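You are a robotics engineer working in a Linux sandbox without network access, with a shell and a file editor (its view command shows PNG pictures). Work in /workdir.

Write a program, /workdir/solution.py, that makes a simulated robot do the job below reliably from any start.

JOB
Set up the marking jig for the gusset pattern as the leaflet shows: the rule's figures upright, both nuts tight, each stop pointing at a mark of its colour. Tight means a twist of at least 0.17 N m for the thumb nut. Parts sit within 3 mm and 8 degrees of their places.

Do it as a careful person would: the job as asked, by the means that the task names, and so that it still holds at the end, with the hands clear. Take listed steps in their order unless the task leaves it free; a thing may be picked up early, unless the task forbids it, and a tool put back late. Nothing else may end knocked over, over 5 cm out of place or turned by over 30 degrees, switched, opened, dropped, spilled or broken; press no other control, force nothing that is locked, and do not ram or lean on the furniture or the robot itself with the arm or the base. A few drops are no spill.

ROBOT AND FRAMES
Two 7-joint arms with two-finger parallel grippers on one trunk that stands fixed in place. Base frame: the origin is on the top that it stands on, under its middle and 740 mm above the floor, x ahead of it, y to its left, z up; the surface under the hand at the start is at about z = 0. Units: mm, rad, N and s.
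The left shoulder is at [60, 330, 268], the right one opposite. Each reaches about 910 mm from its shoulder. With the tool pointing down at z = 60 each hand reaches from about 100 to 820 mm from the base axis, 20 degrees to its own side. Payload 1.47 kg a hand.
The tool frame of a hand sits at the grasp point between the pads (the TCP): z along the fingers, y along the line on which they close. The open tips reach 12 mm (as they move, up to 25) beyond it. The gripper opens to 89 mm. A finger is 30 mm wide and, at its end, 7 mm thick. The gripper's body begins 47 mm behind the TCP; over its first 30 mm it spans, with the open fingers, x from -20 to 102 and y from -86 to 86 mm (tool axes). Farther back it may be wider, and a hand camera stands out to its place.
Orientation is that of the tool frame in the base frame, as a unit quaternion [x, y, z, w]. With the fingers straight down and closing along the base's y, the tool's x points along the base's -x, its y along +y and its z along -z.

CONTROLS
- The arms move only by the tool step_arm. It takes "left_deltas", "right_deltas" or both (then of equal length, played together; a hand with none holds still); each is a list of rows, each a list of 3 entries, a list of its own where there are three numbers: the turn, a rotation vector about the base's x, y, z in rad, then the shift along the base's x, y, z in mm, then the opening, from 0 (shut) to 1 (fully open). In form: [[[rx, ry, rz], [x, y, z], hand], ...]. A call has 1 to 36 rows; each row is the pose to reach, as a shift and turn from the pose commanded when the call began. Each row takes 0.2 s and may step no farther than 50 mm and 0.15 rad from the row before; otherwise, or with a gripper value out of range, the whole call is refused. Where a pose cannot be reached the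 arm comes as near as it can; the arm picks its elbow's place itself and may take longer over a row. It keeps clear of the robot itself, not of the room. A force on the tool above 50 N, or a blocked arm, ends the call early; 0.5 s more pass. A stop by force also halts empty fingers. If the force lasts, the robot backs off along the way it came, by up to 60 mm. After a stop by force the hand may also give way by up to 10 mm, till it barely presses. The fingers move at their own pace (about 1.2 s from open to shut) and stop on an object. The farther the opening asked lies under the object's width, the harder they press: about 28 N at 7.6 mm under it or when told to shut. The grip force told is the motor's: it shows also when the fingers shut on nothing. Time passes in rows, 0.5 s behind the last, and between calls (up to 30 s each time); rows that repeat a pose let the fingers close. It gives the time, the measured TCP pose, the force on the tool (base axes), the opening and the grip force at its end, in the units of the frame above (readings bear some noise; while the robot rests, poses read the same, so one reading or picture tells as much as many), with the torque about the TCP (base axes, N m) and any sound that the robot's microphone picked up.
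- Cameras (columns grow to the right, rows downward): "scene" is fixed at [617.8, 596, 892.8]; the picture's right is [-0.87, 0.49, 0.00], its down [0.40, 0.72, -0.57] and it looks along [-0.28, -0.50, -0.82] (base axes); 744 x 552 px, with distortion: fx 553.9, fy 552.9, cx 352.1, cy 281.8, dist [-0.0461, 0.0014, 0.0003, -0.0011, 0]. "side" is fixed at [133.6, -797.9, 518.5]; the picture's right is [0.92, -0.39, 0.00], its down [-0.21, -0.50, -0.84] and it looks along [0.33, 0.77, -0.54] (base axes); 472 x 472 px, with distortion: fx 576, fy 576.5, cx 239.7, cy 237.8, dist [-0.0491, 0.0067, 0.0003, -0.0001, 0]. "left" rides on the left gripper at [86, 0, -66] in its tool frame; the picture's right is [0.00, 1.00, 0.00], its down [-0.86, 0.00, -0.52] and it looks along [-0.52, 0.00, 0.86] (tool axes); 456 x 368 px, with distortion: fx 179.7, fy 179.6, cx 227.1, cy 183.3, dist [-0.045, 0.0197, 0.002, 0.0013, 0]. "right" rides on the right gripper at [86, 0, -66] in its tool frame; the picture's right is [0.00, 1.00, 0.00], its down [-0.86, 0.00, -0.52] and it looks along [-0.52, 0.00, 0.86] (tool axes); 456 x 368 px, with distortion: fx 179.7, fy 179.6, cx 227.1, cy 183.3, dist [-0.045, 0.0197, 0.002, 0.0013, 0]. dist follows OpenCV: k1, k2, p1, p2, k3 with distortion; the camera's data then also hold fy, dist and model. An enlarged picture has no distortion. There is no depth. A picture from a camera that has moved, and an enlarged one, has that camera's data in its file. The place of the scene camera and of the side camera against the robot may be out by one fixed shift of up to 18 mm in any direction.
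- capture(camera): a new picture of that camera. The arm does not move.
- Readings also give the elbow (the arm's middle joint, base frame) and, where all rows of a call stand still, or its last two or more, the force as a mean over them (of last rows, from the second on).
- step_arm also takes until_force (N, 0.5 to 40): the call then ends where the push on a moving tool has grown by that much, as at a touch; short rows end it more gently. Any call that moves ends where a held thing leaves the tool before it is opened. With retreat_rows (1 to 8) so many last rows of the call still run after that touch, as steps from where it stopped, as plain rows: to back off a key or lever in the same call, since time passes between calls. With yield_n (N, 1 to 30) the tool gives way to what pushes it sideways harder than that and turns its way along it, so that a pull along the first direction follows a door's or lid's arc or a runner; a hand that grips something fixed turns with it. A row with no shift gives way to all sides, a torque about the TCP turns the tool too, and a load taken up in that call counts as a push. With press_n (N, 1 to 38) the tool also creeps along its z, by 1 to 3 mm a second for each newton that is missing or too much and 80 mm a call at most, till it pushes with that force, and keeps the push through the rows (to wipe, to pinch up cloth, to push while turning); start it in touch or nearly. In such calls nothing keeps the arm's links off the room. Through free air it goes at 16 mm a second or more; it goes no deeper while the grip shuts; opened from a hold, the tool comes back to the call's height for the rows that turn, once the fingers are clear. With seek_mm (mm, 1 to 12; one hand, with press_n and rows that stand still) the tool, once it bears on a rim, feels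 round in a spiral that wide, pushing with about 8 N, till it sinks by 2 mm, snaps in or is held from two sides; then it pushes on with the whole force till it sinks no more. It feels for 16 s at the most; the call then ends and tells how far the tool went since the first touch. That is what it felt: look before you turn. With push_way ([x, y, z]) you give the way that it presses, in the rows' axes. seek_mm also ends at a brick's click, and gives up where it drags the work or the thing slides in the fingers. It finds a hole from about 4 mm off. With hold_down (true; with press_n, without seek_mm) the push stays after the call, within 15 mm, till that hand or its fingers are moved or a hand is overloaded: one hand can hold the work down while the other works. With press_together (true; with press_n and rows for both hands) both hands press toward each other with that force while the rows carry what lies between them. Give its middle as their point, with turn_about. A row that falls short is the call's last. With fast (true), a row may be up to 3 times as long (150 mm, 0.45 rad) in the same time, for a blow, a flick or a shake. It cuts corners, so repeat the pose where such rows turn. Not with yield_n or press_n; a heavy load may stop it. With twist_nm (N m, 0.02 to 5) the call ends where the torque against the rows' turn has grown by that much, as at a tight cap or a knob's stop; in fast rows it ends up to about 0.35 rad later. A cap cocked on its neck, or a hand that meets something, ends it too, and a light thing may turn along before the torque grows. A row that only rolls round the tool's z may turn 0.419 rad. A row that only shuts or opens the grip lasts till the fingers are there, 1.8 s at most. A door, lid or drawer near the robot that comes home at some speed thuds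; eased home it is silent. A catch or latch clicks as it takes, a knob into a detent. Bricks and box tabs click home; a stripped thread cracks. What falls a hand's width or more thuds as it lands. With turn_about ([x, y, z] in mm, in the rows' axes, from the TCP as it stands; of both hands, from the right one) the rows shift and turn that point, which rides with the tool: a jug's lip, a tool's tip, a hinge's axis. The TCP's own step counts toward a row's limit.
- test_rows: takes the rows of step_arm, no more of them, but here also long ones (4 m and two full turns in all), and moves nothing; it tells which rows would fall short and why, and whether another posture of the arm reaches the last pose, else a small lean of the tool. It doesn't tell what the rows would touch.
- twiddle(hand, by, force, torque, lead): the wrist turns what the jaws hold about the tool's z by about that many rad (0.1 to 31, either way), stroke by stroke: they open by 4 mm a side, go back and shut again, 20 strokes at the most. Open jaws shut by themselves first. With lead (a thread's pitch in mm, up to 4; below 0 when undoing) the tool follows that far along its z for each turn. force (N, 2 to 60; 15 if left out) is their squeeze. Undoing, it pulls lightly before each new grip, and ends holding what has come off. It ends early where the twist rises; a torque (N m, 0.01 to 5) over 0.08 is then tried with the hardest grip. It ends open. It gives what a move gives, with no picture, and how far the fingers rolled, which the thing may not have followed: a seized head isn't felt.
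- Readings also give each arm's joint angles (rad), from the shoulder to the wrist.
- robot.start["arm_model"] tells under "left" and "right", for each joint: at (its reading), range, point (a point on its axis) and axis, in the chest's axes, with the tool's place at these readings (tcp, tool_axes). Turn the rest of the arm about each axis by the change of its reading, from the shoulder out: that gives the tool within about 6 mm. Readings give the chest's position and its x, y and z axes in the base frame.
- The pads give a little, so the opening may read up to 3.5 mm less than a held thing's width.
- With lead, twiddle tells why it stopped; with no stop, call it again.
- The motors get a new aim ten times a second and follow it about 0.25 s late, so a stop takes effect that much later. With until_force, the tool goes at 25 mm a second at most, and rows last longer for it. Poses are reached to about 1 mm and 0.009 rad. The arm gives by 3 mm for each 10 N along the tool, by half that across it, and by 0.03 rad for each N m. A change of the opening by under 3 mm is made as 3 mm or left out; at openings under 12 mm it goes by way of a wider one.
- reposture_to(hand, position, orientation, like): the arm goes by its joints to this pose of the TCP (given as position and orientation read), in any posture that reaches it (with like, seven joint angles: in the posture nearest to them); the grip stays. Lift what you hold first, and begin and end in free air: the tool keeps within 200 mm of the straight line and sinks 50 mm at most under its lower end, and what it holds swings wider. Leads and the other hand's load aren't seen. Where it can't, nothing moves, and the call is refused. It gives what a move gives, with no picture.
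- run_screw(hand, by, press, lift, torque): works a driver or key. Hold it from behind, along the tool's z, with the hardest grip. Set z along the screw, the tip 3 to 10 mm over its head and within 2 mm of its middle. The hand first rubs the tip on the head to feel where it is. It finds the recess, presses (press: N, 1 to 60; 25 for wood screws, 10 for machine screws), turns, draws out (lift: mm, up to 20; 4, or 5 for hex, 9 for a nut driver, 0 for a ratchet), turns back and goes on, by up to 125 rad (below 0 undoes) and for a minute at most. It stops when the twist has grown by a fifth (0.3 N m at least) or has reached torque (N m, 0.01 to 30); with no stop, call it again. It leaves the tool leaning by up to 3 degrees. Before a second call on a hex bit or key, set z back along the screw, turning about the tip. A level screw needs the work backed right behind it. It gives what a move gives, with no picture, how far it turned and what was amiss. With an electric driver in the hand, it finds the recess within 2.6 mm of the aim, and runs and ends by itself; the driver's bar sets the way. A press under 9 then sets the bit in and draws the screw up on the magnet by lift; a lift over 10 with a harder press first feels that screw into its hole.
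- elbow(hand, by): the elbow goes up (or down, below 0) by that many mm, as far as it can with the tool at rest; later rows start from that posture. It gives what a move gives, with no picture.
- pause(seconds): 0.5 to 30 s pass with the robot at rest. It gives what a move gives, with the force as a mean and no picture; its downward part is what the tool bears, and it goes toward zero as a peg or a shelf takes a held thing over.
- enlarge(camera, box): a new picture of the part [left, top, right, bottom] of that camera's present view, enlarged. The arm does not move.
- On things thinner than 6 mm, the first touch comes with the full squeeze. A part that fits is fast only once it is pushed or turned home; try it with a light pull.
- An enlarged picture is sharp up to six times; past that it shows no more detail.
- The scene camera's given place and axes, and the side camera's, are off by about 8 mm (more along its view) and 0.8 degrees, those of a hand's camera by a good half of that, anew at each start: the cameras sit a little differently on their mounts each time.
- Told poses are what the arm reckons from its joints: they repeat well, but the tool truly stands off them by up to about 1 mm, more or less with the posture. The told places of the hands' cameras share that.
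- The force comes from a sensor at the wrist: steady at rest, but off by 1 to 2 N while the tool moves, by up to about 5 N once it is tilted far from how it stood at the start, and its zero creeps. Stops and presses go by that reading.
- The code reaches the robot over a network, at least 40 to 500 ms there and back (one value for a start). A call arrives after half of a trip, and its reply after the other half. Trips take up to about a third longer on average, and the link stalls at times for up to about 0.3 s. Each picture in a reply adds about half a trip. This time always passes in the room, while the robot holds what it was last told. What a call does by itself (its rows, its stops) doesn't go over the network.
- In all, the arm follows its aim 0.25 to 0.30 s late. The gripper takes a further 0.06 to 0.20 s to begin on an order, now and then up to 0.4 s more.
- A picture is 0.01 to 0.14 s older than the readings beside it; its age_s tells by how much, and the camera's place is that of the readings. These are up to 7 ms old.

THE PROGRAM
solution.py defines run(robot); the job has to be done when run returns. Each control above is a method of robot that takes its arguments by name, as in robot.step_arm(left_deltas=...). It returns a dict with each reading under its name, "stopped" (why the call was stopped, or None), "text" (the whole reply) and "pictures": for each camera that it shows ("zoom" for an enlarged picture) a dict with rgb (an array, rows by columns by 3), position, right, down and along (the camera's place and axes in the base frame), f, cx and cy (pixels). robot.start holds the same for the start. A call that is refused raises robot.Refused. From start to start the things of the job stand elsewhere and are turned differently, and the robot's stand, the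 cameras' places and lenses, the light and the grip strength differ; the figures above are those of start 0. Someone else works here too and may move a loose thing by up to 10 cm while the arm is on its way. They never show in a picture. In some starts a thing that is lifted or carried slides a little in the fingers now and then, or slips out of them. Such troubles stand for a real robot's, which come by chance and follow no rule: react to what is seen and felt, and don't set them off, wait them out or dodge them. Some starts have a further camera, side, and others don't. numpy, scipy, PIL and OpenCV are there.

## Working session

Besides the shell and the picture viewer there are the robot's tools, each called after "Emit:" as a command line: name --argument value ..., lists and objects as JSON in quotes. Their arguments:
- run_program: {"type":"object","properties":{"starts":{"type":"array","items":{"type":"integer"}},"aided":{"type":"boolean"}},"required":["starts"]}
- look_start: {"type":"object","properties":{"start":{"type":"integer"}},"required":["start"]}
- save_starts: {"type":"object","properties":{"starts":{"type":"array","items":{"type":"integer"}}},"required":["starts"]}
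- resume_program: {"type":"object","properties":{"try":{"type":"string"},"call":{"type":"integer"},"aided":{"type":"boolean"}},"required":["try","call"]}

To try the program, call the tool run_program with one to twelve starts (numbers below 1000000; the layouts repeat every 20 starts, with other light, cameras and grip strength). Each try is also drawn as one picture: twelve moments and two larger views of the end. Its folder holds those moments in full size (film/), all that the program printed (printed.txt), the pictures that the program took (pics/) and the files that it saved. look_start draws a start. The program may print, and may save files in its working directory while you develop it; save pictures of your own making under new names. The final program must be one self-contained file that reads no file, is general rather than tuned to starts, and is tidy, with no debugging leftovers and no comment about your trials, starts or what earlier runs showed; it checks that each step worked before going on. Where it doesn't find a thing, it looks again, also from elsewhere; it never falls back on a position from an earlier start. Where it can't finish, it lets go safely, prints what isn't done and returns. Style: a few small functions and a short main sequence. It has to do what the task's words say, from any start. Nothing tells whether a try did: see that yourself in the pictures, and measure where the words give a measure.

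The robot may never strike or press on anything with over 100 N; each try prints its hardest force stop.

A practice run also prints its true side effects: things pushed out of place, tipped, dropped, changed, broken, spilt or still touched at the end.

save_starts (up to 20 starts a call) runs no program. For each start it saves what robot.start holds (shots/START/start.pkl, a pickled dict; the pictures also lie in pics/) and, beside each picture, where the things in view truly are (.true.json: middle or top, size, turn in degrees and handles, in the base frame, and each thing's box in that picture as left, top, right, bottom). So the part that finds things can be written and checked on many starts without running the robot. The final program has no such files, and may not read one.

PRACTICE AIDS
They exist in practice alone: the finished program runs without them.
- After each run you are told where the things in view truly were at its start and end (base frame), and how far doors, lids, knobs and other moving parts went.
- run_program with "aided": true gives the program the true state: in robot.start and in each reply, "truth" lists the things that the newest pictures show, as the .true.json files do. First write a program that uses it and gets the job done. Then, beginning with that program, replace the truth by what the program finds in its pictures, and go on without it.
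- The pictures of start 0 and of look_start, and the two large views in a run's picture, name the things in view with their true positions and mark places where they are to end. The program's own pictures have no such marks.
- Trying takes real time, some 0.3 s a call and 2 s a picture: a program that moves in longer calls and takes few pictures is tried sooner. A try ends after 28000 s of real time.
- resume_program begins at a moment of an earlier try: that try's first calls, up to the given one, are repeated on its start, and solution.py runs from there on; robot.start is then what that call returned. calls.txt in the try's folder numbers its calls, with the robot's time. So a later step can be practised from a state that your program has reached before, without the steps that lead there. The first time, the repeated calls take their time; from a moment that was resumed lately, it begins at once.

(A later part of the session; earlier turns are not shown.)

```bash
cd /workdir; cat src/e_arm.py src/f_bench.py
```

```text
# ---------------------------------------------------------------- one arm

OPEN = 88.8
DOWN = pose(turn=(0, np.pi, 0))


class Trouble(Exception):
    """A step did not go as planned."""


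class JigMoved(Trouble):
    """The jig has to be found anew."""


def pointing_down(x, y, z, yaw=0.0):
    return flat(x, y, z, yaw) @ DOWN


def twist_between(A, B):
    """The part of the turn from A to B that is a roll about the tool's z."""
    x, y, z, w = Rotation.from_matrix(A[:3, :3].T @ B[:3, :3]).as_quat(canonical=True)
    return 2 * np.arctan2(z, w)


def other_way_round(twist):
    return twist - np.copysign(2 * np.pi, twist)


def between(A, B, twist, part):
    """The pose part of the way from A to B, with this much roll in all."""
    swing = turn_between(A @ flat(0, 0, 0, twist), B)
    T = pose(turn=swing * part) @ A @ flat(0, 0, 0, twist * part)
    T[:3, 3] = A[:3, 3] + part * (B[:3, 3] - A[:3, 3])
    return T


def rows_between(A, B, stride, twist=None):
    """Poses that lead straight from A to B, at most a stride apart."""
    twist = twist_between(A, B) if twist is None else twist
    swing = norm(turn_between(A @ flat(0, 0, 0, twist), B))
    n = int(np.ceil(max(gap(A, B)[0] / stride, (abs(twist) + swing) / 0.145, 1)))
    return [between(A, B, twist, k / n) for k in range(1, n + 1)]


class Chain:
    """Kinematics of one arm."""

    def __init__(self, start, side):
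        model = start["arm_model"][side]
        chest = pose(start["chest position"])
        self.at, self.range = np.array(model["at"]), np.array(model["range"])
        self.points, self.axes = apply(chest, model["point"]), unit(np.array(model["axis"]))
        self.tool = chest @ frame(model["tcp"], *unit(np.array(model["tool_axes"][1:])))
        self.shoulder, self.sense = self.points[0], np.sign(self.axes[0, 2])

    def forward(self, q):
        """The tool's pose, and a point and the direction of each joint's axis."""
        T, points, axes = np.eye(4), [], []
        for point, axis, angle in zip(self.points, self.axes, q - self.at):
            points.append(T[:3, :3] @ point + T[:3, 3])
            axes.append(T[:3, :3] @ axis)
            joint = pose(turn=axis * angle)
            joint[:3, 3] = point - joint[:3, :3] @ point
            T = T @ joint
        return T @ self.tool, np.array(points), np.array(axes)

    def solve(self, goal):
        """Joints that reach the goal with the elbow up, or None if it is out of reach."""
        wrist = apply(goal, (0, 0, -250)) - self.shoulder
        if not 180 < norm(wrist) < 720:
            return None
        q = np.array([self.sense * np.arctan2(wrist[1], wrist[0]), 0.1, 0, 1.8, 0, 1.2, 0])
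        q[6] = self.sense * twist_between(self.forward(q)[0], goal)
        for _ in range(30):
            T, points, axes = self.forward(q)
            miss = np.r_[(goal[:3, 3] - T[:3, 3]) / 300, turn_between(T, goal)]
            J = np.vstack([np.cross(axes, T[:3, 3] - points).T / 300, axes.T])
            rise = np.r_[np.cross(axes[:3], points[3] - points[:3])[:, 2] / 400, 0, 0, 0, 0] - 0.1 * q * np.eye(7)[2]
            swing = rise - inv(J.T @ J + 1e-6 * np.eye(7)) @ J.T @ J @ rise
            step = J.T @ inv(J @ J.T + 1e-3 * np.eye(6)) @ miss + swing
            q = q + step * min(1, 0.5 / (abs(step).max() + 1e-9))
            q[:6] = np.clip(q[:6], self.range[:6, 0] + 0.1, self.range[:6, 1] - 0.1)
            if abs(step).max() < 3e-3:
                break
        q[6] = (q[6] + np.pi) % (2 * np.pi) - np.pi
        return q if norm(miss) < 0.01 else None

    def twist_to(self, q, goal):
        """The roll that leads from these joints to the goal without passing the wrist's stop."""
        start, end = self.forward(q)[0], self.solve(goal)
        short = twist_between(start, goal)
        halfway = start if end is None else self.forward((q + end) / 2)[0]
        return min(short, other_way_round(short), key=lambda twist: gap(between(start, goal, twist, 0.5), halfway)[1])


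class Arm:
    """Moves one hand to poses in the base frame and takes its pictures."""

    def __init__(self, robot, side):
        self.robot, self.side, self.reply = robot, side, robot.start
        self.chain = Chain(robot.start, side)
        self.outward = np.sign(self.chain.shoulder[1])
        self.home = np.array([340, 230 * self.outward, 260])
        self.lens, self.mount, self.grey = robot.start["pictures"][side], MOUNT, None
        self.pose, self.asked, self.parked = self.measured(), OPEN, False
        self.camera_offset = (told_camera(self.lens) @ inv(MOUNT))[:3, 3] - self.pose[:3, 3]
        self.part, self.hold = None, None

    def ask(self, control, **arguments):
        try:
            return getattr(self.robot, control)(**arguments)
        except self.robot.Refused as refusal:
            raise Trouble(f"the robot refused: {refusal}") from refusal

    def reading(self, name):
        return np.array(self.reply[f"{self.side}_{name}"])

    @property
    def opening(self):
        return float(self.reading("width"))

    def measured(self):
        return pose(self.reading("position"), Rotation.from_quat(self.reading("orientation")).as_rotvec())

    def distance_to(self, points):
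        return norm(points[..., :2] - self.chain.shoulder[:2], axis=-1)

    def wrist(self, tool):
        """The frame of the wrist's housing, which stands out toward the shoulder."""
        inward = (self.chain.shoulder - tool[:3, 3]) * (1, 1, 0)
        return frame(tool[:3, 3], unit(np.cross(tool[:3, 2], inward)), tool[:3, 2])

    def reposture(self, goal, joints):
        """Go to the goal by the joints, in the posture that comes nearest to these."""
        position, orientation = goal[:3, 3].tolist(), Rotation.from_matrix(goal[:3, :3]).as_quat().tolist()
        with contextlib.suppress(Trouble):
            self.ask("reposture_to", hand=self.side, position=position, orientation=orientation, like=list(joints))
        self.settle()

    def go_home(self):
        """Rise above all that is on the bench and unwind the arm there."""
        home = pointing_down(*self.home[:2], 330, np.pi)
        self.feel(lifted(self.pose, max(0, home[2, 3] - self.pose[2, 3])), 10, 10)
        if self.pose[2, 3] > 200:
            self.reposture(home, self.chain.solve(home).tolist())

    def raise_elbow(self):
        with contextlib.suppress(Trouble):
            self.ask("elbow", hand=self.side, by=300)
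        self.parked = False
        self.settle()

    def settle(self):
        self.reply = self.ask("pause", seconds=0.5)
        self.pose = self.measured()

    def deltas(self, poses):
        """The rows for these poses; their turns run on past half a circle."""
        rows, turn = [], np.zeros(3)
        for T in poses:
            short = turn_between(self.pose, T)
            turn = short + 2 * np.pi * unit(short) * round((turn - short) @ unit(short) / (2 * np.pi))
            rows.append([turn.tolist(), (T[:3, 3] - self.pose[:3, 3]).tolist(), self.asked / OPEN])
        return {f"{self.side}_deltas": rows}

    def can_play(self, poses):
        every = -(-len(poses) // 36)
        return f"{self.side} hand would fall short" not in self.ask("test_rows", **self.deltas(poses[::-every][::-1]))

    def play(self, poses, **options):
        """Go through the poses, one a row. False if the call was stopped or fell short."""
        self.parked = False
        for start in range(0, len(poses), 36):
            batch = poses[start:start + 36]
            self.reply = self.ask("step_arm", **self.deltas(batch), **options)
            self.pose = batch[-1]
            distance, angle = gap(self.pose, self.measured())
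            if self.reply["stopped"] or distance > 4 or angle > 2:
                self.settle()
                return False
        return True

    def feel(self, goal, stride=5.0, force=5.0):
        """Go straight to the goal, but stop at a touch. Returns how far short of it the tool ends."""
        self.play(rows_between(self.pose, goal, stride), until_force=force)
        return gap(self.pose, goal)[0]

    def seek(self):
        """Feel around for the hole on whose rim the held part stands, and push the part into it."""
        self.play([self.pose], press_n=8, seek_mm=4, push_way=[0, 0, -1])
        self.settle()

    def grip(self, opening):
        self.asked = float(np.clip(opening, 0, OPEN))
        self.play([self.pose])

    def grips(self, width):
        return width - 3.8 < self.opening < width + 2 and self.reading("gripper_force") > 5

    def stroke(self, start, by, torque):
        """Roll back to the start, grip and screw on. True if the twist rose to the torque."""
        self.play(rows_between(self.pose, start, 5))
        self.reply = self.ask("twiddle", hand=self.side, by=float(by), lead=1.0, torque=torque)
        stopped, self.asked = self.reply["stopped"], self.opening
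        self.settle()
        return "twist" in (stopped or "")

    def picture(self, box):
        picture = self.ask("enlarge", camera=self.side, box=[float(b) for b in box])["pictures"]["zoom"]
        self.pose = shifted(told_camera(picture) @ inv(MOUNT), -self.camera_offset)
        return View(picture, self.pose, self.mount, self.opening, self.grey)

    def zoom(self, point, radius):
        """An enlarged picture of what lies within the radius of a point."""
        local = apply(inv(self.pose @ self.mount), point)
        size = np.array(self.lens["rgb"].shape[1::-1])
        half = size * np.clip(self.lens["f"] * radius * norm(local) / local[2] ** 2 / size[1], 1 / 12, 0.47)
        middle = np.clip((self.lens["cx"], self.lens["cy"]) + self.lens["f"] * local[:2] / local[2], half, size - half)
        return self.picture([*(middle - half), *(middle + half)])

    def tiles(self):
        """Four enlarged pictures that cover the camera's view."""
        size = np.array(self.lens["rgb"].shape[1::-1])
        corners = itertools.product((0.01, 0.47), (0.01, 0.25))
        return [self.picture([*(size * corner), *(size * np.add(corner, 0.52))]) for corner in corners]


# ---------------------------------------------------------------- the bench, and moving about it

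class Bench:
    """The two arms and what is known of the things before them."""

    def __init__(self, robot):
        self.arms = [Arm(robot, "left"), Arm(robot, "right")]
        self.wall = Thing(WALL, flat(600, 0))
        self.room = [Thing(TABLE, np.eye(4)), Thing(TRUNK, np.eye(4)), self.wall]
        self.jig = self.leaflet = self.top = None
        self.trays, self.parts = [], []
        self.hints, self.setbacks = {}, []

    def things(self, but=None):
        return [t for t in (*self.room, self.jig, self.leaflet, *self.trays, *self.parts) if t not in (None, but)]

    def near(self, point, reach, but=None):
        """The things that may hide some of what lies within the reach of a point."""
        return [t for t in self.things(but)[len(self.room):] if norm(t.centre - point) < t.shape.radius + reach + 60]

    def beside(self, part):
        return self.near(part.centre, part.shape.radius, part)

    def room_at(self, points, but=None):
        """How far each point is from the nearest thing on the bench."""
        return np.min([thing.distance(points) for thing in self.things(but)[1:]], 0)

    def loose(self, kind):
        return [part for part in self.parts if part.kind is kind and part.place is None]

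    def missing(self):
        return [kind for kind in KINDS for _ in range(kind.count - sum(part.kind is kind for part in self.parts))]

    def forget(self, part):
        self.parts = [other for other in self.parts if other is not part]
        self.hints[part.kind] = part.pose

    def set_leaflet(self, T):
        self.leaflet, self.wall.pose = Thing(LEAFLET, T), flat(T[0, 3], 0)

    def move_jig(self, T):
        self.jig.pose = T
        for part in self.parts:
            if part.place is not None:
                part.pose = T @ part.place

    def nearest_arm(self, point):
        return min(self.arms, key=lambda arm: arm.distance_to(point))

    def handiest_arm(self, point):
        return min(self.arms, key=lambda arm: abs(arm.distance_to(point) - 430))


def routes(bench, arm, A, B, twist, part=None, hold=None):
    """Ways from A up, across and down to B that keep the hand and its part clear, the lowest first."""
    space = Space(bench.things(part))
    hand = hand_shape(round(max(arm.asked, 0 if part else arm.opening) / 4) * 4 + 2)

    def room(T):
        least = space.clearance(hand, T, space.clearance(WRIST, arm.wrist(T), 14))
        return space.clearance(part.shape, T @ hold, least) if part else least

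    def needed(T):
        return min(13, *(had - 1 + norm((T - end)[:2, 3]) / 10 + gap(T, end)[1] / 8 for end, had in ends))

    def stretch(T):
        return arm.distance_to(apply(T, (0, 0, -250)))
    ends, tightest = [(T, room(T)) for T in (A, B)], min(222, stretch(A) - 10, stretch(B) - 10)
    outward = unit(((A + B)[:3, 3] / 2 - arm.chain.shoulder) * (1, 1, 0) + 60 * X)
    detours = [None, (arm.chain.shoulder + 360 * outward)[:2], arm.home[:2], (330, 60 * arm.outward)]
    for height, detour in itertools.product((0, 110, 150, 200, 260, 330), detours):
        up, over = (lifted(T, max(0, height - T[2, 3])) for T in (A, B))
        middle = between(up, over, twist, 0.5)
        if detour is not None:
            middle = frame((*detour, middle[2, 3]), unit(np.cross(-Z, middle[:3, 0])), -Z)
        across = rows_between(up, middle, 48, twist / 2) + rows_between(middle, over, 48, twist / 2)
        rows = rows_between(A, up, 30) + [up] + across + [over] + rows_between(over, B, 25)
        if min(map(stretch, rows)) > tightest and all(room(T) > needed(T) for T in rows):
            yield rows


def way_to(bench, arm, goal, then=()):
    """Rows that bring the hand to the goal so that it can go on through the further poses; None if there are none."""
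    twist = arm.chain.twist_to(arm.reading("joint angles"), goal)
    for roll, count in ((twist, 4), (other_way_round(twist), 2 * (abs(twist) > 1))):
        for rows in itertools.islice(routes(bench, arm, arm.pose, goal, roll, arm.part, arm.hold), count):
            if arm.can_play([*rows, *then]):
                return rows
    return None


def go(bench, arm, goal):
    rows = way_to(bench, arm, goal)
    if not rows:
        arm.raise_elbow()
        rows = way_to(bench, arm, goal)
    if not rows or not arm.play(rows):
        raise Trouble(f"the {arm.side} hand {'was stopped on its' if rows else 'has no free'} way")


def go_to_any(bench, arm, goals):
    """Bring the open hand to the first goal that it can get to, if need be by way of its home posture."""
    arm.asked = OPEN
    for _ in range(2):
        for goal in goals:
            with contextlib.suppress(Trouble):
                return go(bench, arm, goal)
        arm.go_home()
    raise Trouble(f"the {arm.side} hand has no free way")


def park(bench, arm):
    """Take the hand to its side of the bench and lean the upper arm away from the middle."""
    if not arm.parked:
        go_to_any(bench, arm, [pointing_down(290, 600 * arm.outward, 280, np.radians(230) * arm.outward)])
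        arm.reposture(arm.pose, [0.3, -0.85, -0.85, 2.25, -0.65, 1.5, 0.6])
        arm.parked = True


def make_way(bench, arm):
    for other in bench.arms:
        if other is not arm:
            park(bench, other)
    if arm.parked:
        arm.raise_elbow()


def travel(bench, arm, goal):
    make_way(bench, arm)
    go(bench, arm, goal)


def look_from(bench, arm, point, distance, turn):
    """Bring the camera to about this distance from the point: beyond it, or so many degrees around it."""
    away = point - arm.chain.shoulder
    T = pointing_down(0, 0, 0, np.arctan2(away[1], away[0]) + np.pi + np.radians(turn))
    T[:3, 3] = point - T[:3, :3] @ (MOUNT[:3, 3] + distance * unit(np.array([-0.45, 0, 1])))
    T[2, 3] = max(T[2, 3], 160)
    goals = [shifted(T, pull * (arm.home - T[:3, 3])) for pull in (0, 0.15, 0.3, 0.5, 0.75, 1)]
    space, hand = Space(bench.things()), hand_shape(OPEN)
    make_way(bench, arm)
    go_to_any(bench, arm, [T for T in goals if strain(arm, T, space) < 1.5 and space.clearance(hand, T, 25) > 24])


def strain(arm, tool, space):
    """How awkward a pose is for the arm: 0 if easy, infinite if out of reach."""
    q = arm.chain.solve(tool)
    if q is None or space.clearance(WRIST, arm.wrist(tool), 8) < 8:
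        return np.inf
    over = np.maximum(0, (1 - q[3], q[3] - 2.7, abs(q[4]) - 1, 0.35 - q[5], abs(q[6]) - 1.6, abs(q[6]) - 2.5))
    blind = TRUNK.hides(apply(tool, MOUNT[:3, 3]), apply(tool, rectangle(0, 0, 25, 20, 20))).any()
    return over @ (2.5, 3, 0.4, 2, 0.4, 4) + 3 * blind


# ---------------------------------------------------------------- taking stock

TRAY_COLOURS = ("wood", "cream", "gold", "brown", "red")
OVERLOOKS = ((330, 330, 0), (420, 250, 180), (380, 400, 90), (380, 150, -90))


def overview(bench, attempt):
    """For each arm, pictures of its side of the bench from high up; each attempt looks from elsewhere."""
    views = {}
    for arm in sorted(bench.arms, key=lambda arm: arm.parked):
        make_way(bench, arm)
        overlooks = np.roll(OVERLOOKS, -attempt, 0) * (1, arm.outward, arm.outward)
        go_to_any(bench, arm, [pointing_down(x, y, 380, np.radians(yaw)) for x, y, yaw in overlooks])
        views[arm] = arm.tiles()
        if arm.grey is None:
            arm.grey = grey_of(views[arm])
        for view in views[arm]:
            view.grey = arm.grey
    return views


def set_camera(bench, arm, far_views, attempt):
    """Find how the camera sits on the hand, and with it the jig's exact pose. True if the pictures then agree."""
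    close_views = []
    for x, distance, turn in ((-110, 230, -135), (110, 300, -45), (-110, 300, 45), (110, 230, 135)):
        point = apply(bench.jig.pose, (x, 0, 20))
        look_from(bench, arm, point, distance + 30 * attempt, turn)
        close_views.append(arm.zoom(point, 125))
    views, found = close_views + far_views, []
    for turn in (0, np.pi):
        T, mount = calibrate(bench.jig.pose @ flat(0, 0, 0, turn), views)
        found.append((min(edge_match(JIG, T, [view]) for view in close_views), T, mount))
    merit, bench.jig.pose, arm.mount = max(found, key=first)
    for view in views:
        view.mount = arm.mount
    return merit > 0.55


def follow_jig(bench, views):
    """Correct the jig's pose from views that should show it about where it was."""
    T = fit(JIG, bench.jig.pose, views, (5, 5, 0.7, 0.1, 0.1, 1.5), bench.parts, (8, 4))
    if edge_match(JIG, T, views, bench.parts) < 0.48:
        raise JigMoved("the jig is not where it was")
    bench.move_jig(T)


def find_board(shape, share, views, *known):
    """The pose of the jig or a tray: where the plan shows its colours, or a known pose if that fits better."""
    rough = find_rectangle(share, *shape.corners.max(0)[:2] - 4)
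    poses = [fit(shape, T, views, (6, 6, 0.3, 0.1, 0.1, 2), slides=(10, 6))
             for T in (*known, rough, rough @ flat(0, 0, 0, np.pi))]
    return max(poses, key=lambda T: edge_match(shape, T, views))


def survey(bench, attempt):
    """Find the jig, the leaflet and the trays, and set both cameras; returns views of the whole bench."""
    tiles = overview(bench, attempt)
    views = sum(tiles.values(), [])
    plan = plan_of(views)
    bench.top = find_table(plan)
    bench.set_leaflet(find_leaflet(views))
    bench.jig = Thing(JIG, find_rectangle((plan == "pale") * bench.top, 190, 72))
    if not all(set_camera(bench, arm, tiles[arm], attempt) for arm in reversed(tiles)):
        raise Trouble("the jig was not found")
    bench.set_leaflet(find_leaflet(views))
    wooden = np.isin(plan_of(views), TRAY_COLOURS) * bench.top
    leftward = PLAN[..., 1] > bench.jig.pose[1, 3]
    bench.trays = [Thing(shape, find_board(shape, wooden * side, tiles[arm]))
                   for shape, side, arm in zip((LEFT_TRAY, RIGHT_TRAY), (leftward, ~leftward), bench.arms)]
    return views


def resurvey(bench, attempt):
    """Find the jig and the trays near where they were; returns views of the whole bench."""
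    views = sum(overview(bench, attempt).values(), [])
    plan = plan_of(views, [bench.leaflet])
    for board, colours in zip((bench.jig, *bench.trays), (("pale", "cream"), TRAY_COLOURS, TRAY_COLOURS)):
        nearby = norm(PLAN - board.centre, axis=2) < board.shape.radius + 100
        board.pose = find_board(board.shape, np.isin(plan, colours) * nearby * bench.top, views, board.pose)
    bench.move_jig(bench.jig.pose)
    return views


def take_stock(bench, attempt):
    """See anew where everything is; the rule, the pattern and the pencil are first looked for on their racks."""
    views = resurvey(bench, attempt) if bench.trays else survey(bench, attempt)
    bench.parts = [part for part in bench.parts if part.place is not None]
    racks = {RULE: (0, -19, 21), PATTERN: (0, 59, 21), PENCIL: (-110, -79, 7)}
    bench.hints = {kind: bench.trays[0].pose @ pose(racks[kind]) for kind in bench.missing() if kind in racks}
    search(bench, views)


def likely_places(bench, views, spare):
    """Where the plan shows the colours of missing parts that no known thing explains: kinds, point and rough pose."""
    wanted = [kind for kind in bench.missing() if kind not in bench.hints]
    plan = plan_of(views, [bench.leaflet, *bench.parts] + [Thing(kind.shape, T) for kind, T in bench.hints.items()])
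    on_jig = bench.jig.distance(PLAN) < 8
    places = []
    for colour in dict.fromkeys(kind.colours[0] for kind in wanted):
        kinds, share = [kind for kind in wanted if kind.colours[0] == colour], (plan == colour) * bench.top
        if kinds[0] in (RULE, PATTERN):
            T = lifted(find_rectangle(share & ~(on_jig & (colour == "pale")), *kinds[0].shape.corners.max(0)[:2]), 15)
            places.append((kinds, T[:3, 3], T))
        else:
            points = find_blobs(share, min(kind.shape.radius for kind in kinds), len(kinds) + spare)
            places += [(list(dict.fromkeys(kinds)), point, None) for point in points]
    return places


def identify(bench, kinds, point, hint, views):
    """Add the missing part that these views show near the point, if they show one."""
    best, found = SURE, None
    for kind in kinds:
        if kind in bench.missing() and best < 0.85:
            merit, T = locate(kind, point, views, bench.near(point, kind.shape.radius), hint)
            part = Thing(kind.shape, T, kind)
            if merit > best and not any(map(part.sinks_into, bench.parts)):
                best, found = merit, part
    if found:
        bench.parts.append(found)


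def inspect(bench, places, attempt):
    """Look at the places from three sides, group by group, and add the parts that lie there."""
    while places:
        arm = min((bench.nearest_arm(point) for _, point, _ in places), key=lambda arm: arm.parked)
        points = np.array([point for _, point, _ in places])
        own = np.array([bench.nearest_arm(point) is arm for point in points])
        chosen = own & (norm(points - np.median(points[own], 0), axis=1) < 260)
        chosen[own.argmax()] |= not chosen.any()
        group, places = list(itertools.compress(places, chosen)), list(itertools.compress(places, ~chosen))
        middle = (points[chosen].min(0) + points[chosen].max(0)) / 2
        radii = [1.2 * max(kind.shape.radius for kind in kinds) + 18 for kinds, _, _ in group]
        shots = []
        for turn in np.array((-120, 0, 120)) + (0, 20, -20)[attempt % 3]:
            look_from(bench, arm, middle, 250 if len(group) == 1 and radii[0] < 100 else 320, turn)
            shots.append([arm.zoom(point, radius) for point, radius in zip([middle, *points[chosen]], [220, *radii])])
        wide_views, *close_views = map(list, zip(*shots))
        for tray in bench.trays:
            if norm(tray.centre - middle) < 120:
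                tray.pose = fit(tray.shape, tray.pose, wide_views, (2, 2, 0.3, 0.1, 0.1, 0.7), bench.parts, (4,))
        for place, views in zip(group, close_views):
            identify(bench, *place, views)


def search(bench, views=None):
    """Look for the parts that aren't accounted for: where they are expected, and then all over the bench."""
    for attempt in range(5):
        places = [([kind], apply(T, kind.shape.centre), T) for kind, T in bench.hints.items()]
        if views:
            places += likely_places(bench, views, attempt)
        bench.hints = {}
        inspect(bench, places, attempt)
        if not bench.missing():
            return
        views = sum(overview(bench, attempt).values(), []) if attempt < 4 else None
```

```bash
cd /workdir; cat src/g_plan.py
```

```text
# ---------------------------------------------------------------- choosing how to move a part

RISE, HOVER, PUSH = 45, 25, 28


@dataclass(eq=False)
class Grasp:
    """The tool's pose in a part's frame, the part's width there, and the opening to come and go with."""
    pose: np.ndarray
    width: float
    opening: float
    cost: float

    @property
    def hand(self):
        return hand_shape(self.opening, self.width + 5)


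def with_play(T, width, cost):
    """A grasp with much and with little play between the open fingers and the part."""
    return [Grasp(T, width, width + play, cost + extra) for play, extra in ((11, 0), (6, 0.6))]


def ways_to_pinch(strip):
    """A strip is held by its edges: deep where there is room under it, else between the corners of leaning pads."""
    width, ways = np.ptp(strip.shape.corners[:, 1]), []
    pinches = ((0, 0, strip.bite, 0), (0.7, 15, 1, 10), (-0.7, -15, 1, 10))
    for yaw, (lean, side, depth, cost) in itertools.product((0, np.pi), pinches):
        T = pointing_down(0, 0, -depth, yaw) @ pose(turn=(0, lean, 0)) @ pose((side, 0, -fingertip(width)))
        ways.append(with_play(T, width, cost))
    return ways


def grasps_on(waist, angle, sign):
    """The grasps that come at a waist from one side and cover enough of it with their pads, the firmest first."""
    middle, half, axis, cost = waist
    closing, u, v = np.roll(np.eye(3), -axis, 0)
    face = middle + np.array(list(itertools.product(np.linspace(-0.9, 0.9, 10), repeat=2))) @ (u, v) * half
    width, z = 2 * half[axis], np.cos(angle) * u + np.sin(angle) * v
    tip, extent, grasps = fingertip(width), abs(z) @ half, []
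    depths = np.arange(max(extent + 2, 6), 5.3 - extent, -max(1.5, extent / 7))
    for depth, side in itertools.product(depths, (0, -6, 6, -12, 12)):
        T = frame(middle + z * (depth - tip), sign * closing, z) @ pose((side, 0, 0))
        local = apply(inv(T), face)
        cover = np.mean((abs(local[:, 0]) < 15) & (abs(local[:, 2] - tip + 21) < 19))
        if cover > 0.2:
            grasps += with_play(T, width, cost + 2.5 * (1 - cover) ** 2 + 0.02 * abs(side) + 0.01 * (extent - depth))
    return sorted(grasps, key=lambda grasp: grasp.cost)


@functools.cache
def ways_to_hold(kind):
    """For each direction from which the fingers can take the kind, its grasps."""
    ways = ways_to_pinch(kind) if kind.bite else []
    for waist in kind.waists:
        signs = (1, -1) if kind.likeness == 1 or waist[2] == 2 else (1,)
        ways += [grasps_on(waist, angle, sign) for angle in np.radians(range(0, 360, 10)) for sign in signs]
    return [way for way in ways if way]


def lookout(tool):
    """Where the hand waits and looks before it goes to this pose."""
    return lifted(backed(tool, 55), 60)


class Stance:
    """A way of holding a part at one pose, and what that costs in strain and in lack of room."""

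    def __init__(self, part, way, T, space, slack, cost, place=None):
        self.part, self.way, self.pose, self.space, self.place = part, way, T, space, place
        self.slack, self.cost, self.tool, self.strains, self.squeezes = slack, cost, T @ way[0].pose, {}, {}

    def strain(self, arm):
        if arm not in self.strains:
            cost = strain(arm, self.tool, self.space) + 0.1 * arm.parked
            self.strains[arm] = max(cost, strain(arm, lookout(self.tool), self.space)) if cost < np.inf else cost
        return self.strains[arm]

    def likeness(self, other):
        """1 for stances in which the tool stands the same, down to 0 for those that differ much."""
        same_place = norm(self.tool[:3, 3] - other.tool[:3, 3]) < 60
        return same_place * max(0, (self.tool[:3, :3] * other.tool[:3, :3]).sum() - 2)

    def passage(self, grasp):
        """Poses that the tool passes in coming and going."""
        tool = lifted(self.pose, self.slack) @ grasp.pose
        return [tool, backed(tool, 12), backed(tool, 35), lifted(tool, 20), lookout(tool)]

    def tightness(self, grasp):
        if grasp not in self.squeezes:
            least = 3.5
            for T in self.passage(grasp):
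                least = self.space.clearance(grasp.hand, T, least, 0.7) if least > 0.7 else least
            self.squeezes[grasp] = 0.3 * (3.5 - least) ** 2 if least > 0.7 else np.inf
        return self.squeezes[grasp]


@dataclass
class End:
    """A pose to bring a part to, how far above it the part may be let go, a cost, and the place if it is on the jig."""
    pose: np.ndarray
    slack: float
    cost: float = 0.0
    place: np.ndarray = None


@dataclass
class Leg:
    """One move of a part by one hand."""
    arm: Arm
    grasp: Grasp
    take: Stance
    give: Stance


def uprightness(up):
    """0 for a part that stands upright, 1 for one that lies, 2 for one that is upside down."""
    return round(np.arccos(np.clip(up[2], -1, 1)) / (np.pi / 2))


def resting_poses(bench, part, next_arm):
    """Ends for putting the part aside on clear bench, where the next arm can take it up."""
    well_inside = bench.top & np.roll(bench.top, 40, 1) & np.roll(bench.top, -40, 1)
    spots = PLAN[::10, ::10][well_inside[::10, ::10]] * (1, 1, 0.3)
    room = bench.room_at(spots)
    costs = np.where(room > part.shape.radius + 12, (np.maximum(0, 130 - room) / 70) ** 2, np.inf)
    costs += norm(spots - part.centre, axis=1) / 600
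    costs += np.maximum(0, 260 - spots[:, 0]) / 50
    for arm in (bench.handiest_arm(part.centre), next_arm):
        costs += np.maximum(0, abs(arm.distance_to(spots) - 400) - 70) / 80
    found, before = [], uprightness(part.pose[2])
    while len(found) < 48 * len(part.kind.rests) and costs.min() < np.inf:
        spot, cost = spots[costs.argmin()], costs.min() + 3.5 + 3 * part.moves
        costs[norm(spots - spot, axis=1) < 110] = np.inf
        toward_arm = unit((next_arm.chain.shoulder - spot) * (1, 1, 0))
        for (up, drop), yaw in itertools.product(part.kind.rests, np.radians(range(0, 360, 30))):
            R = flat(0, 0, 0, yaw) @ standing_on(up)
            T = shifted(R, (*(spot - apply(R, part.shape.centre))[:2], -apply(R, part.shape.corners)[:, 2].min()))
            inward = max(0, apply(R, Z if uprightness(up) < 2 else -Y) @ toward_arm)
            no_gain = (3 + 3 * before + 5 * part.moves) * (uprightness(up) >= before)
            found.append(End(T, drop, cost + 3 * uprightness(up) + no_gain + inward))
    return found


def pairings(bench, part, ends):
    """Stances for taking the part and for giving it up at one of the ends, paired, with the cost of their leaning."""
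    kind, crowded, free = part.kind, Space(bench.things()), Space(bench.things(part))
    ups, steepest = np.reshape([end.pose[2, :3] for end in ends], (-1, 3)), max(kind.lean, 62)
    for way in ways_to_hold(kind):
        tool, takes, gives = way[0].pose, [], []
        for T in (part.pose @ turn for turn in kind.turns):
            if lean_of(T @ tool) < steepest:
                takes.append(Stance(part, way, T, crowded, kind.slack[0], 1.2 * (lean_of(T @ tool) / 45) ** 2))
        for end in itertools.compress(ends, (ups @ tool[:3, 2] < -np.cos(np.radians(steepest))) & bool(takes)):
            lean, camera_down = lean_of(end.pose @ tool), max(0, -(end.pose @ tool)[2, 0])
            if end.place is None:
                gives.append(Stance(part, way, end.pose, free, end.slack, end.cost + (lean / 45) ** 2))
            elif lean <= kind.lean:
                cost = 2 * (lean / 45) ** 2 + 1.5 * camera_down
                gives.append(Stance(part, way, end.pose, free, end.slack, cost, end.place))
        yield from ((take.cost + give.cost, take, give) for take in takes for give in gives)


def ranked(bench, jobs):
    """The pairings for some jobs, each a part with its possible ends, the cheapest first."""
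    return sorted((pair for part, ends in jobs for pair in pairings(bench, part, ends)), key=first)


def cheapest(pairs, arms, refused):
    """The leg that costs least; it costs more to stand much as the arm has already failed to."""
    best, least = None, np.inf
    for (base, take, give), arm in itertools.product(pairs, arms):
        if base >= least:
            break
        for stance in (take, give):
            if base < least:
                base += stance.strain(arm) + 3 * sum(stance.likeness(other) for who, other in refused if who is arm)
        for grasp in take.way:
            cost = base + grasp.cost
            if cost >= least:
                break
            for stance in (take, give):
                cost += stance.tightness(grasp) if cost < least else 0
            if cost < least:
                best, least = Leg(arm, grasp, take, give), cost
    return best


def out_of_reach(bench, leg):
    """The stance that the arm can't get to along a free way, if there is one."""
    arm, part = leg.arm, leg.take.part
    take, give = leg.take.pose @ leg.grasp.pose, leg.give.pose @ leg.grasp.pose
    make_way(bench, arm)
    arm.asked, taking, joints = leg.grasp.opening, [backed(take, 35), take], arm.chain.solve(take)
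    if joints is None or not way_to(bench, arm, lookout(take), taking):
        return leg.take
    start, end = lifted(take, RISE), lifted(give, part.kind.entry + HOVER)
    carries = routes(bench, arm, start, end, arm.chain.twist_to(joints, end), part, inv(leg.grasp.pose))
    for rows in itertools.islice(carries, 3):
        if way_to(bench, arm, lookout(take), taking + rows + [give, lookout(give)]):
            return None
    return leg.give


def choose_leg(bench, jobs):
    """The best leg for one of the jobs that its arm can reach; None if there is none."""
    pairs, refused = ranked(bench, jobs), list(bench.setbacks)
    for _ in range(20):
        leg = cheapest(pairs, bench.arms, refused)
        stance = leg and out_of_reach(bench, leg)
        if not stance:
            return leg
        stance.strains[leg.arm] = np.inf
        refused.append((leg.arm, stance))
    return None


def in_the_way(bench, kind, jobs):
    """The loose parts of other kinds that block the leg which would be best without them."""
    others = [part for part in bench.parts if part.place is None and part.kind not in (kind, RULE, PATTERN, PENCIL)]
    cleared = copy.copy(bench)
    cleared.parts = [part for part in bench.parts if part not in others]
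    leg = cheapest(ranked(cleared, jobs), bench.arms, bench.setbacks)
    passage = leg.take.passage(leg.grasp) + leg.give.passage(leg.grasp) if leg else []
    return [part for part in others if any(Space([part]).clearance(leg.grasp.hand, T, 3) < 3 for T in passage)]


def plan_move(bench, kind, place):
    """A leg that fits a part of this kind, or turns it, passes it on or clears its way; None if there is none."""
    goal = bench.jig.pose @ place
    next_arm = bench.handiest_arm(goal[:3, 3])
    seats = [End(goal @ turn, kind.slack[1], place=place @ turn) for turn in kind.turns]
    jobs = [(part, seats + resting_poses(bench, part, next_arm)) for part in bench.loose(kind)]
    return choose_leg(bench, jobs) or choose_leg(
        bench, [(part, resting_poses(bench, part, next_arm)) for part in in_the_way(bench, kind, jobs)])


def pushes(bench, part):
    """Ways for shut fingers to push a part a little: how crowded it ends up, the tool's start, and the shift."""
    own, free, hand = Space([part]), Space(bench.things(part)), hand_shape(0)
    heights = apply(part.pose, part.shape.corners)[:, 2]
    around = np.vstack([circle(*part.centre[:2], heights.min() + 11, part.shape.radius + r) for r in (0, 12, 30)])
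    for heading in np.radians(range(0, 360, 15)):
        shift = apply(flat(0, 0, 0, heading), PUSH * X)
        if any(free.clearance(part.shape, shifted(part.pose, s * shift + 3 * Z), 0) < -2 for s in (0.5, 1)):
            continue
        crowding = np.mean(bench.room_at(around + shift, part) < 8)
        for roll, lean, depth in itertools.product(np.arange(4) * np.pi / 2, (0 * X, X, -X, Y, -Y), (0.7, 0.35)):
            tip = pointing_down(*part.centre[:2], heights.max() - depth * np.ptp(heights), heading + roll)
            start = backed(tip @ pose(turn=0.4 * lean), fingertip(0))
            while own.clearance(hand, start, 3) < 3:
                start = shifted(start, -0.06 * shift)
            passage = [shifted(start, s * shift) for s in (0, 0.5, 1)] + [backed(start, 35), lookout(start)]
            if all(free.clearance(hand, T, 2, 2) >= 2 for T in passage):
                yield crowding + 0.02 * (norm(lean) - depth), start, shift


def plan_push(bench, kind):
    """An arm, a part of this kind, and where and how far the arm can push it into more room."""
    space, options = Space(bench.things()), []
    for part in bench.loose(kind) if kind.rests else []:
        for (crowding, start, shift), arm in itertools.product(pushes(bench, part), bench.arms):
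            options.append((20 * crowding + strain(arm, start, space), arm, part, start, shift))
    for cost, arm, part, start, shift in sorted(options, key=first)[:20]:
        if cost < np.inf:
            make_way(bench, arm)
            arm.asked = 0
            if way_to(bench, arm, lookout(start), [start, shifted(start, shift)]):
                return arm, part, start, shift
    raise Trouble(f"no grasp reaches the {kind.name}")
```

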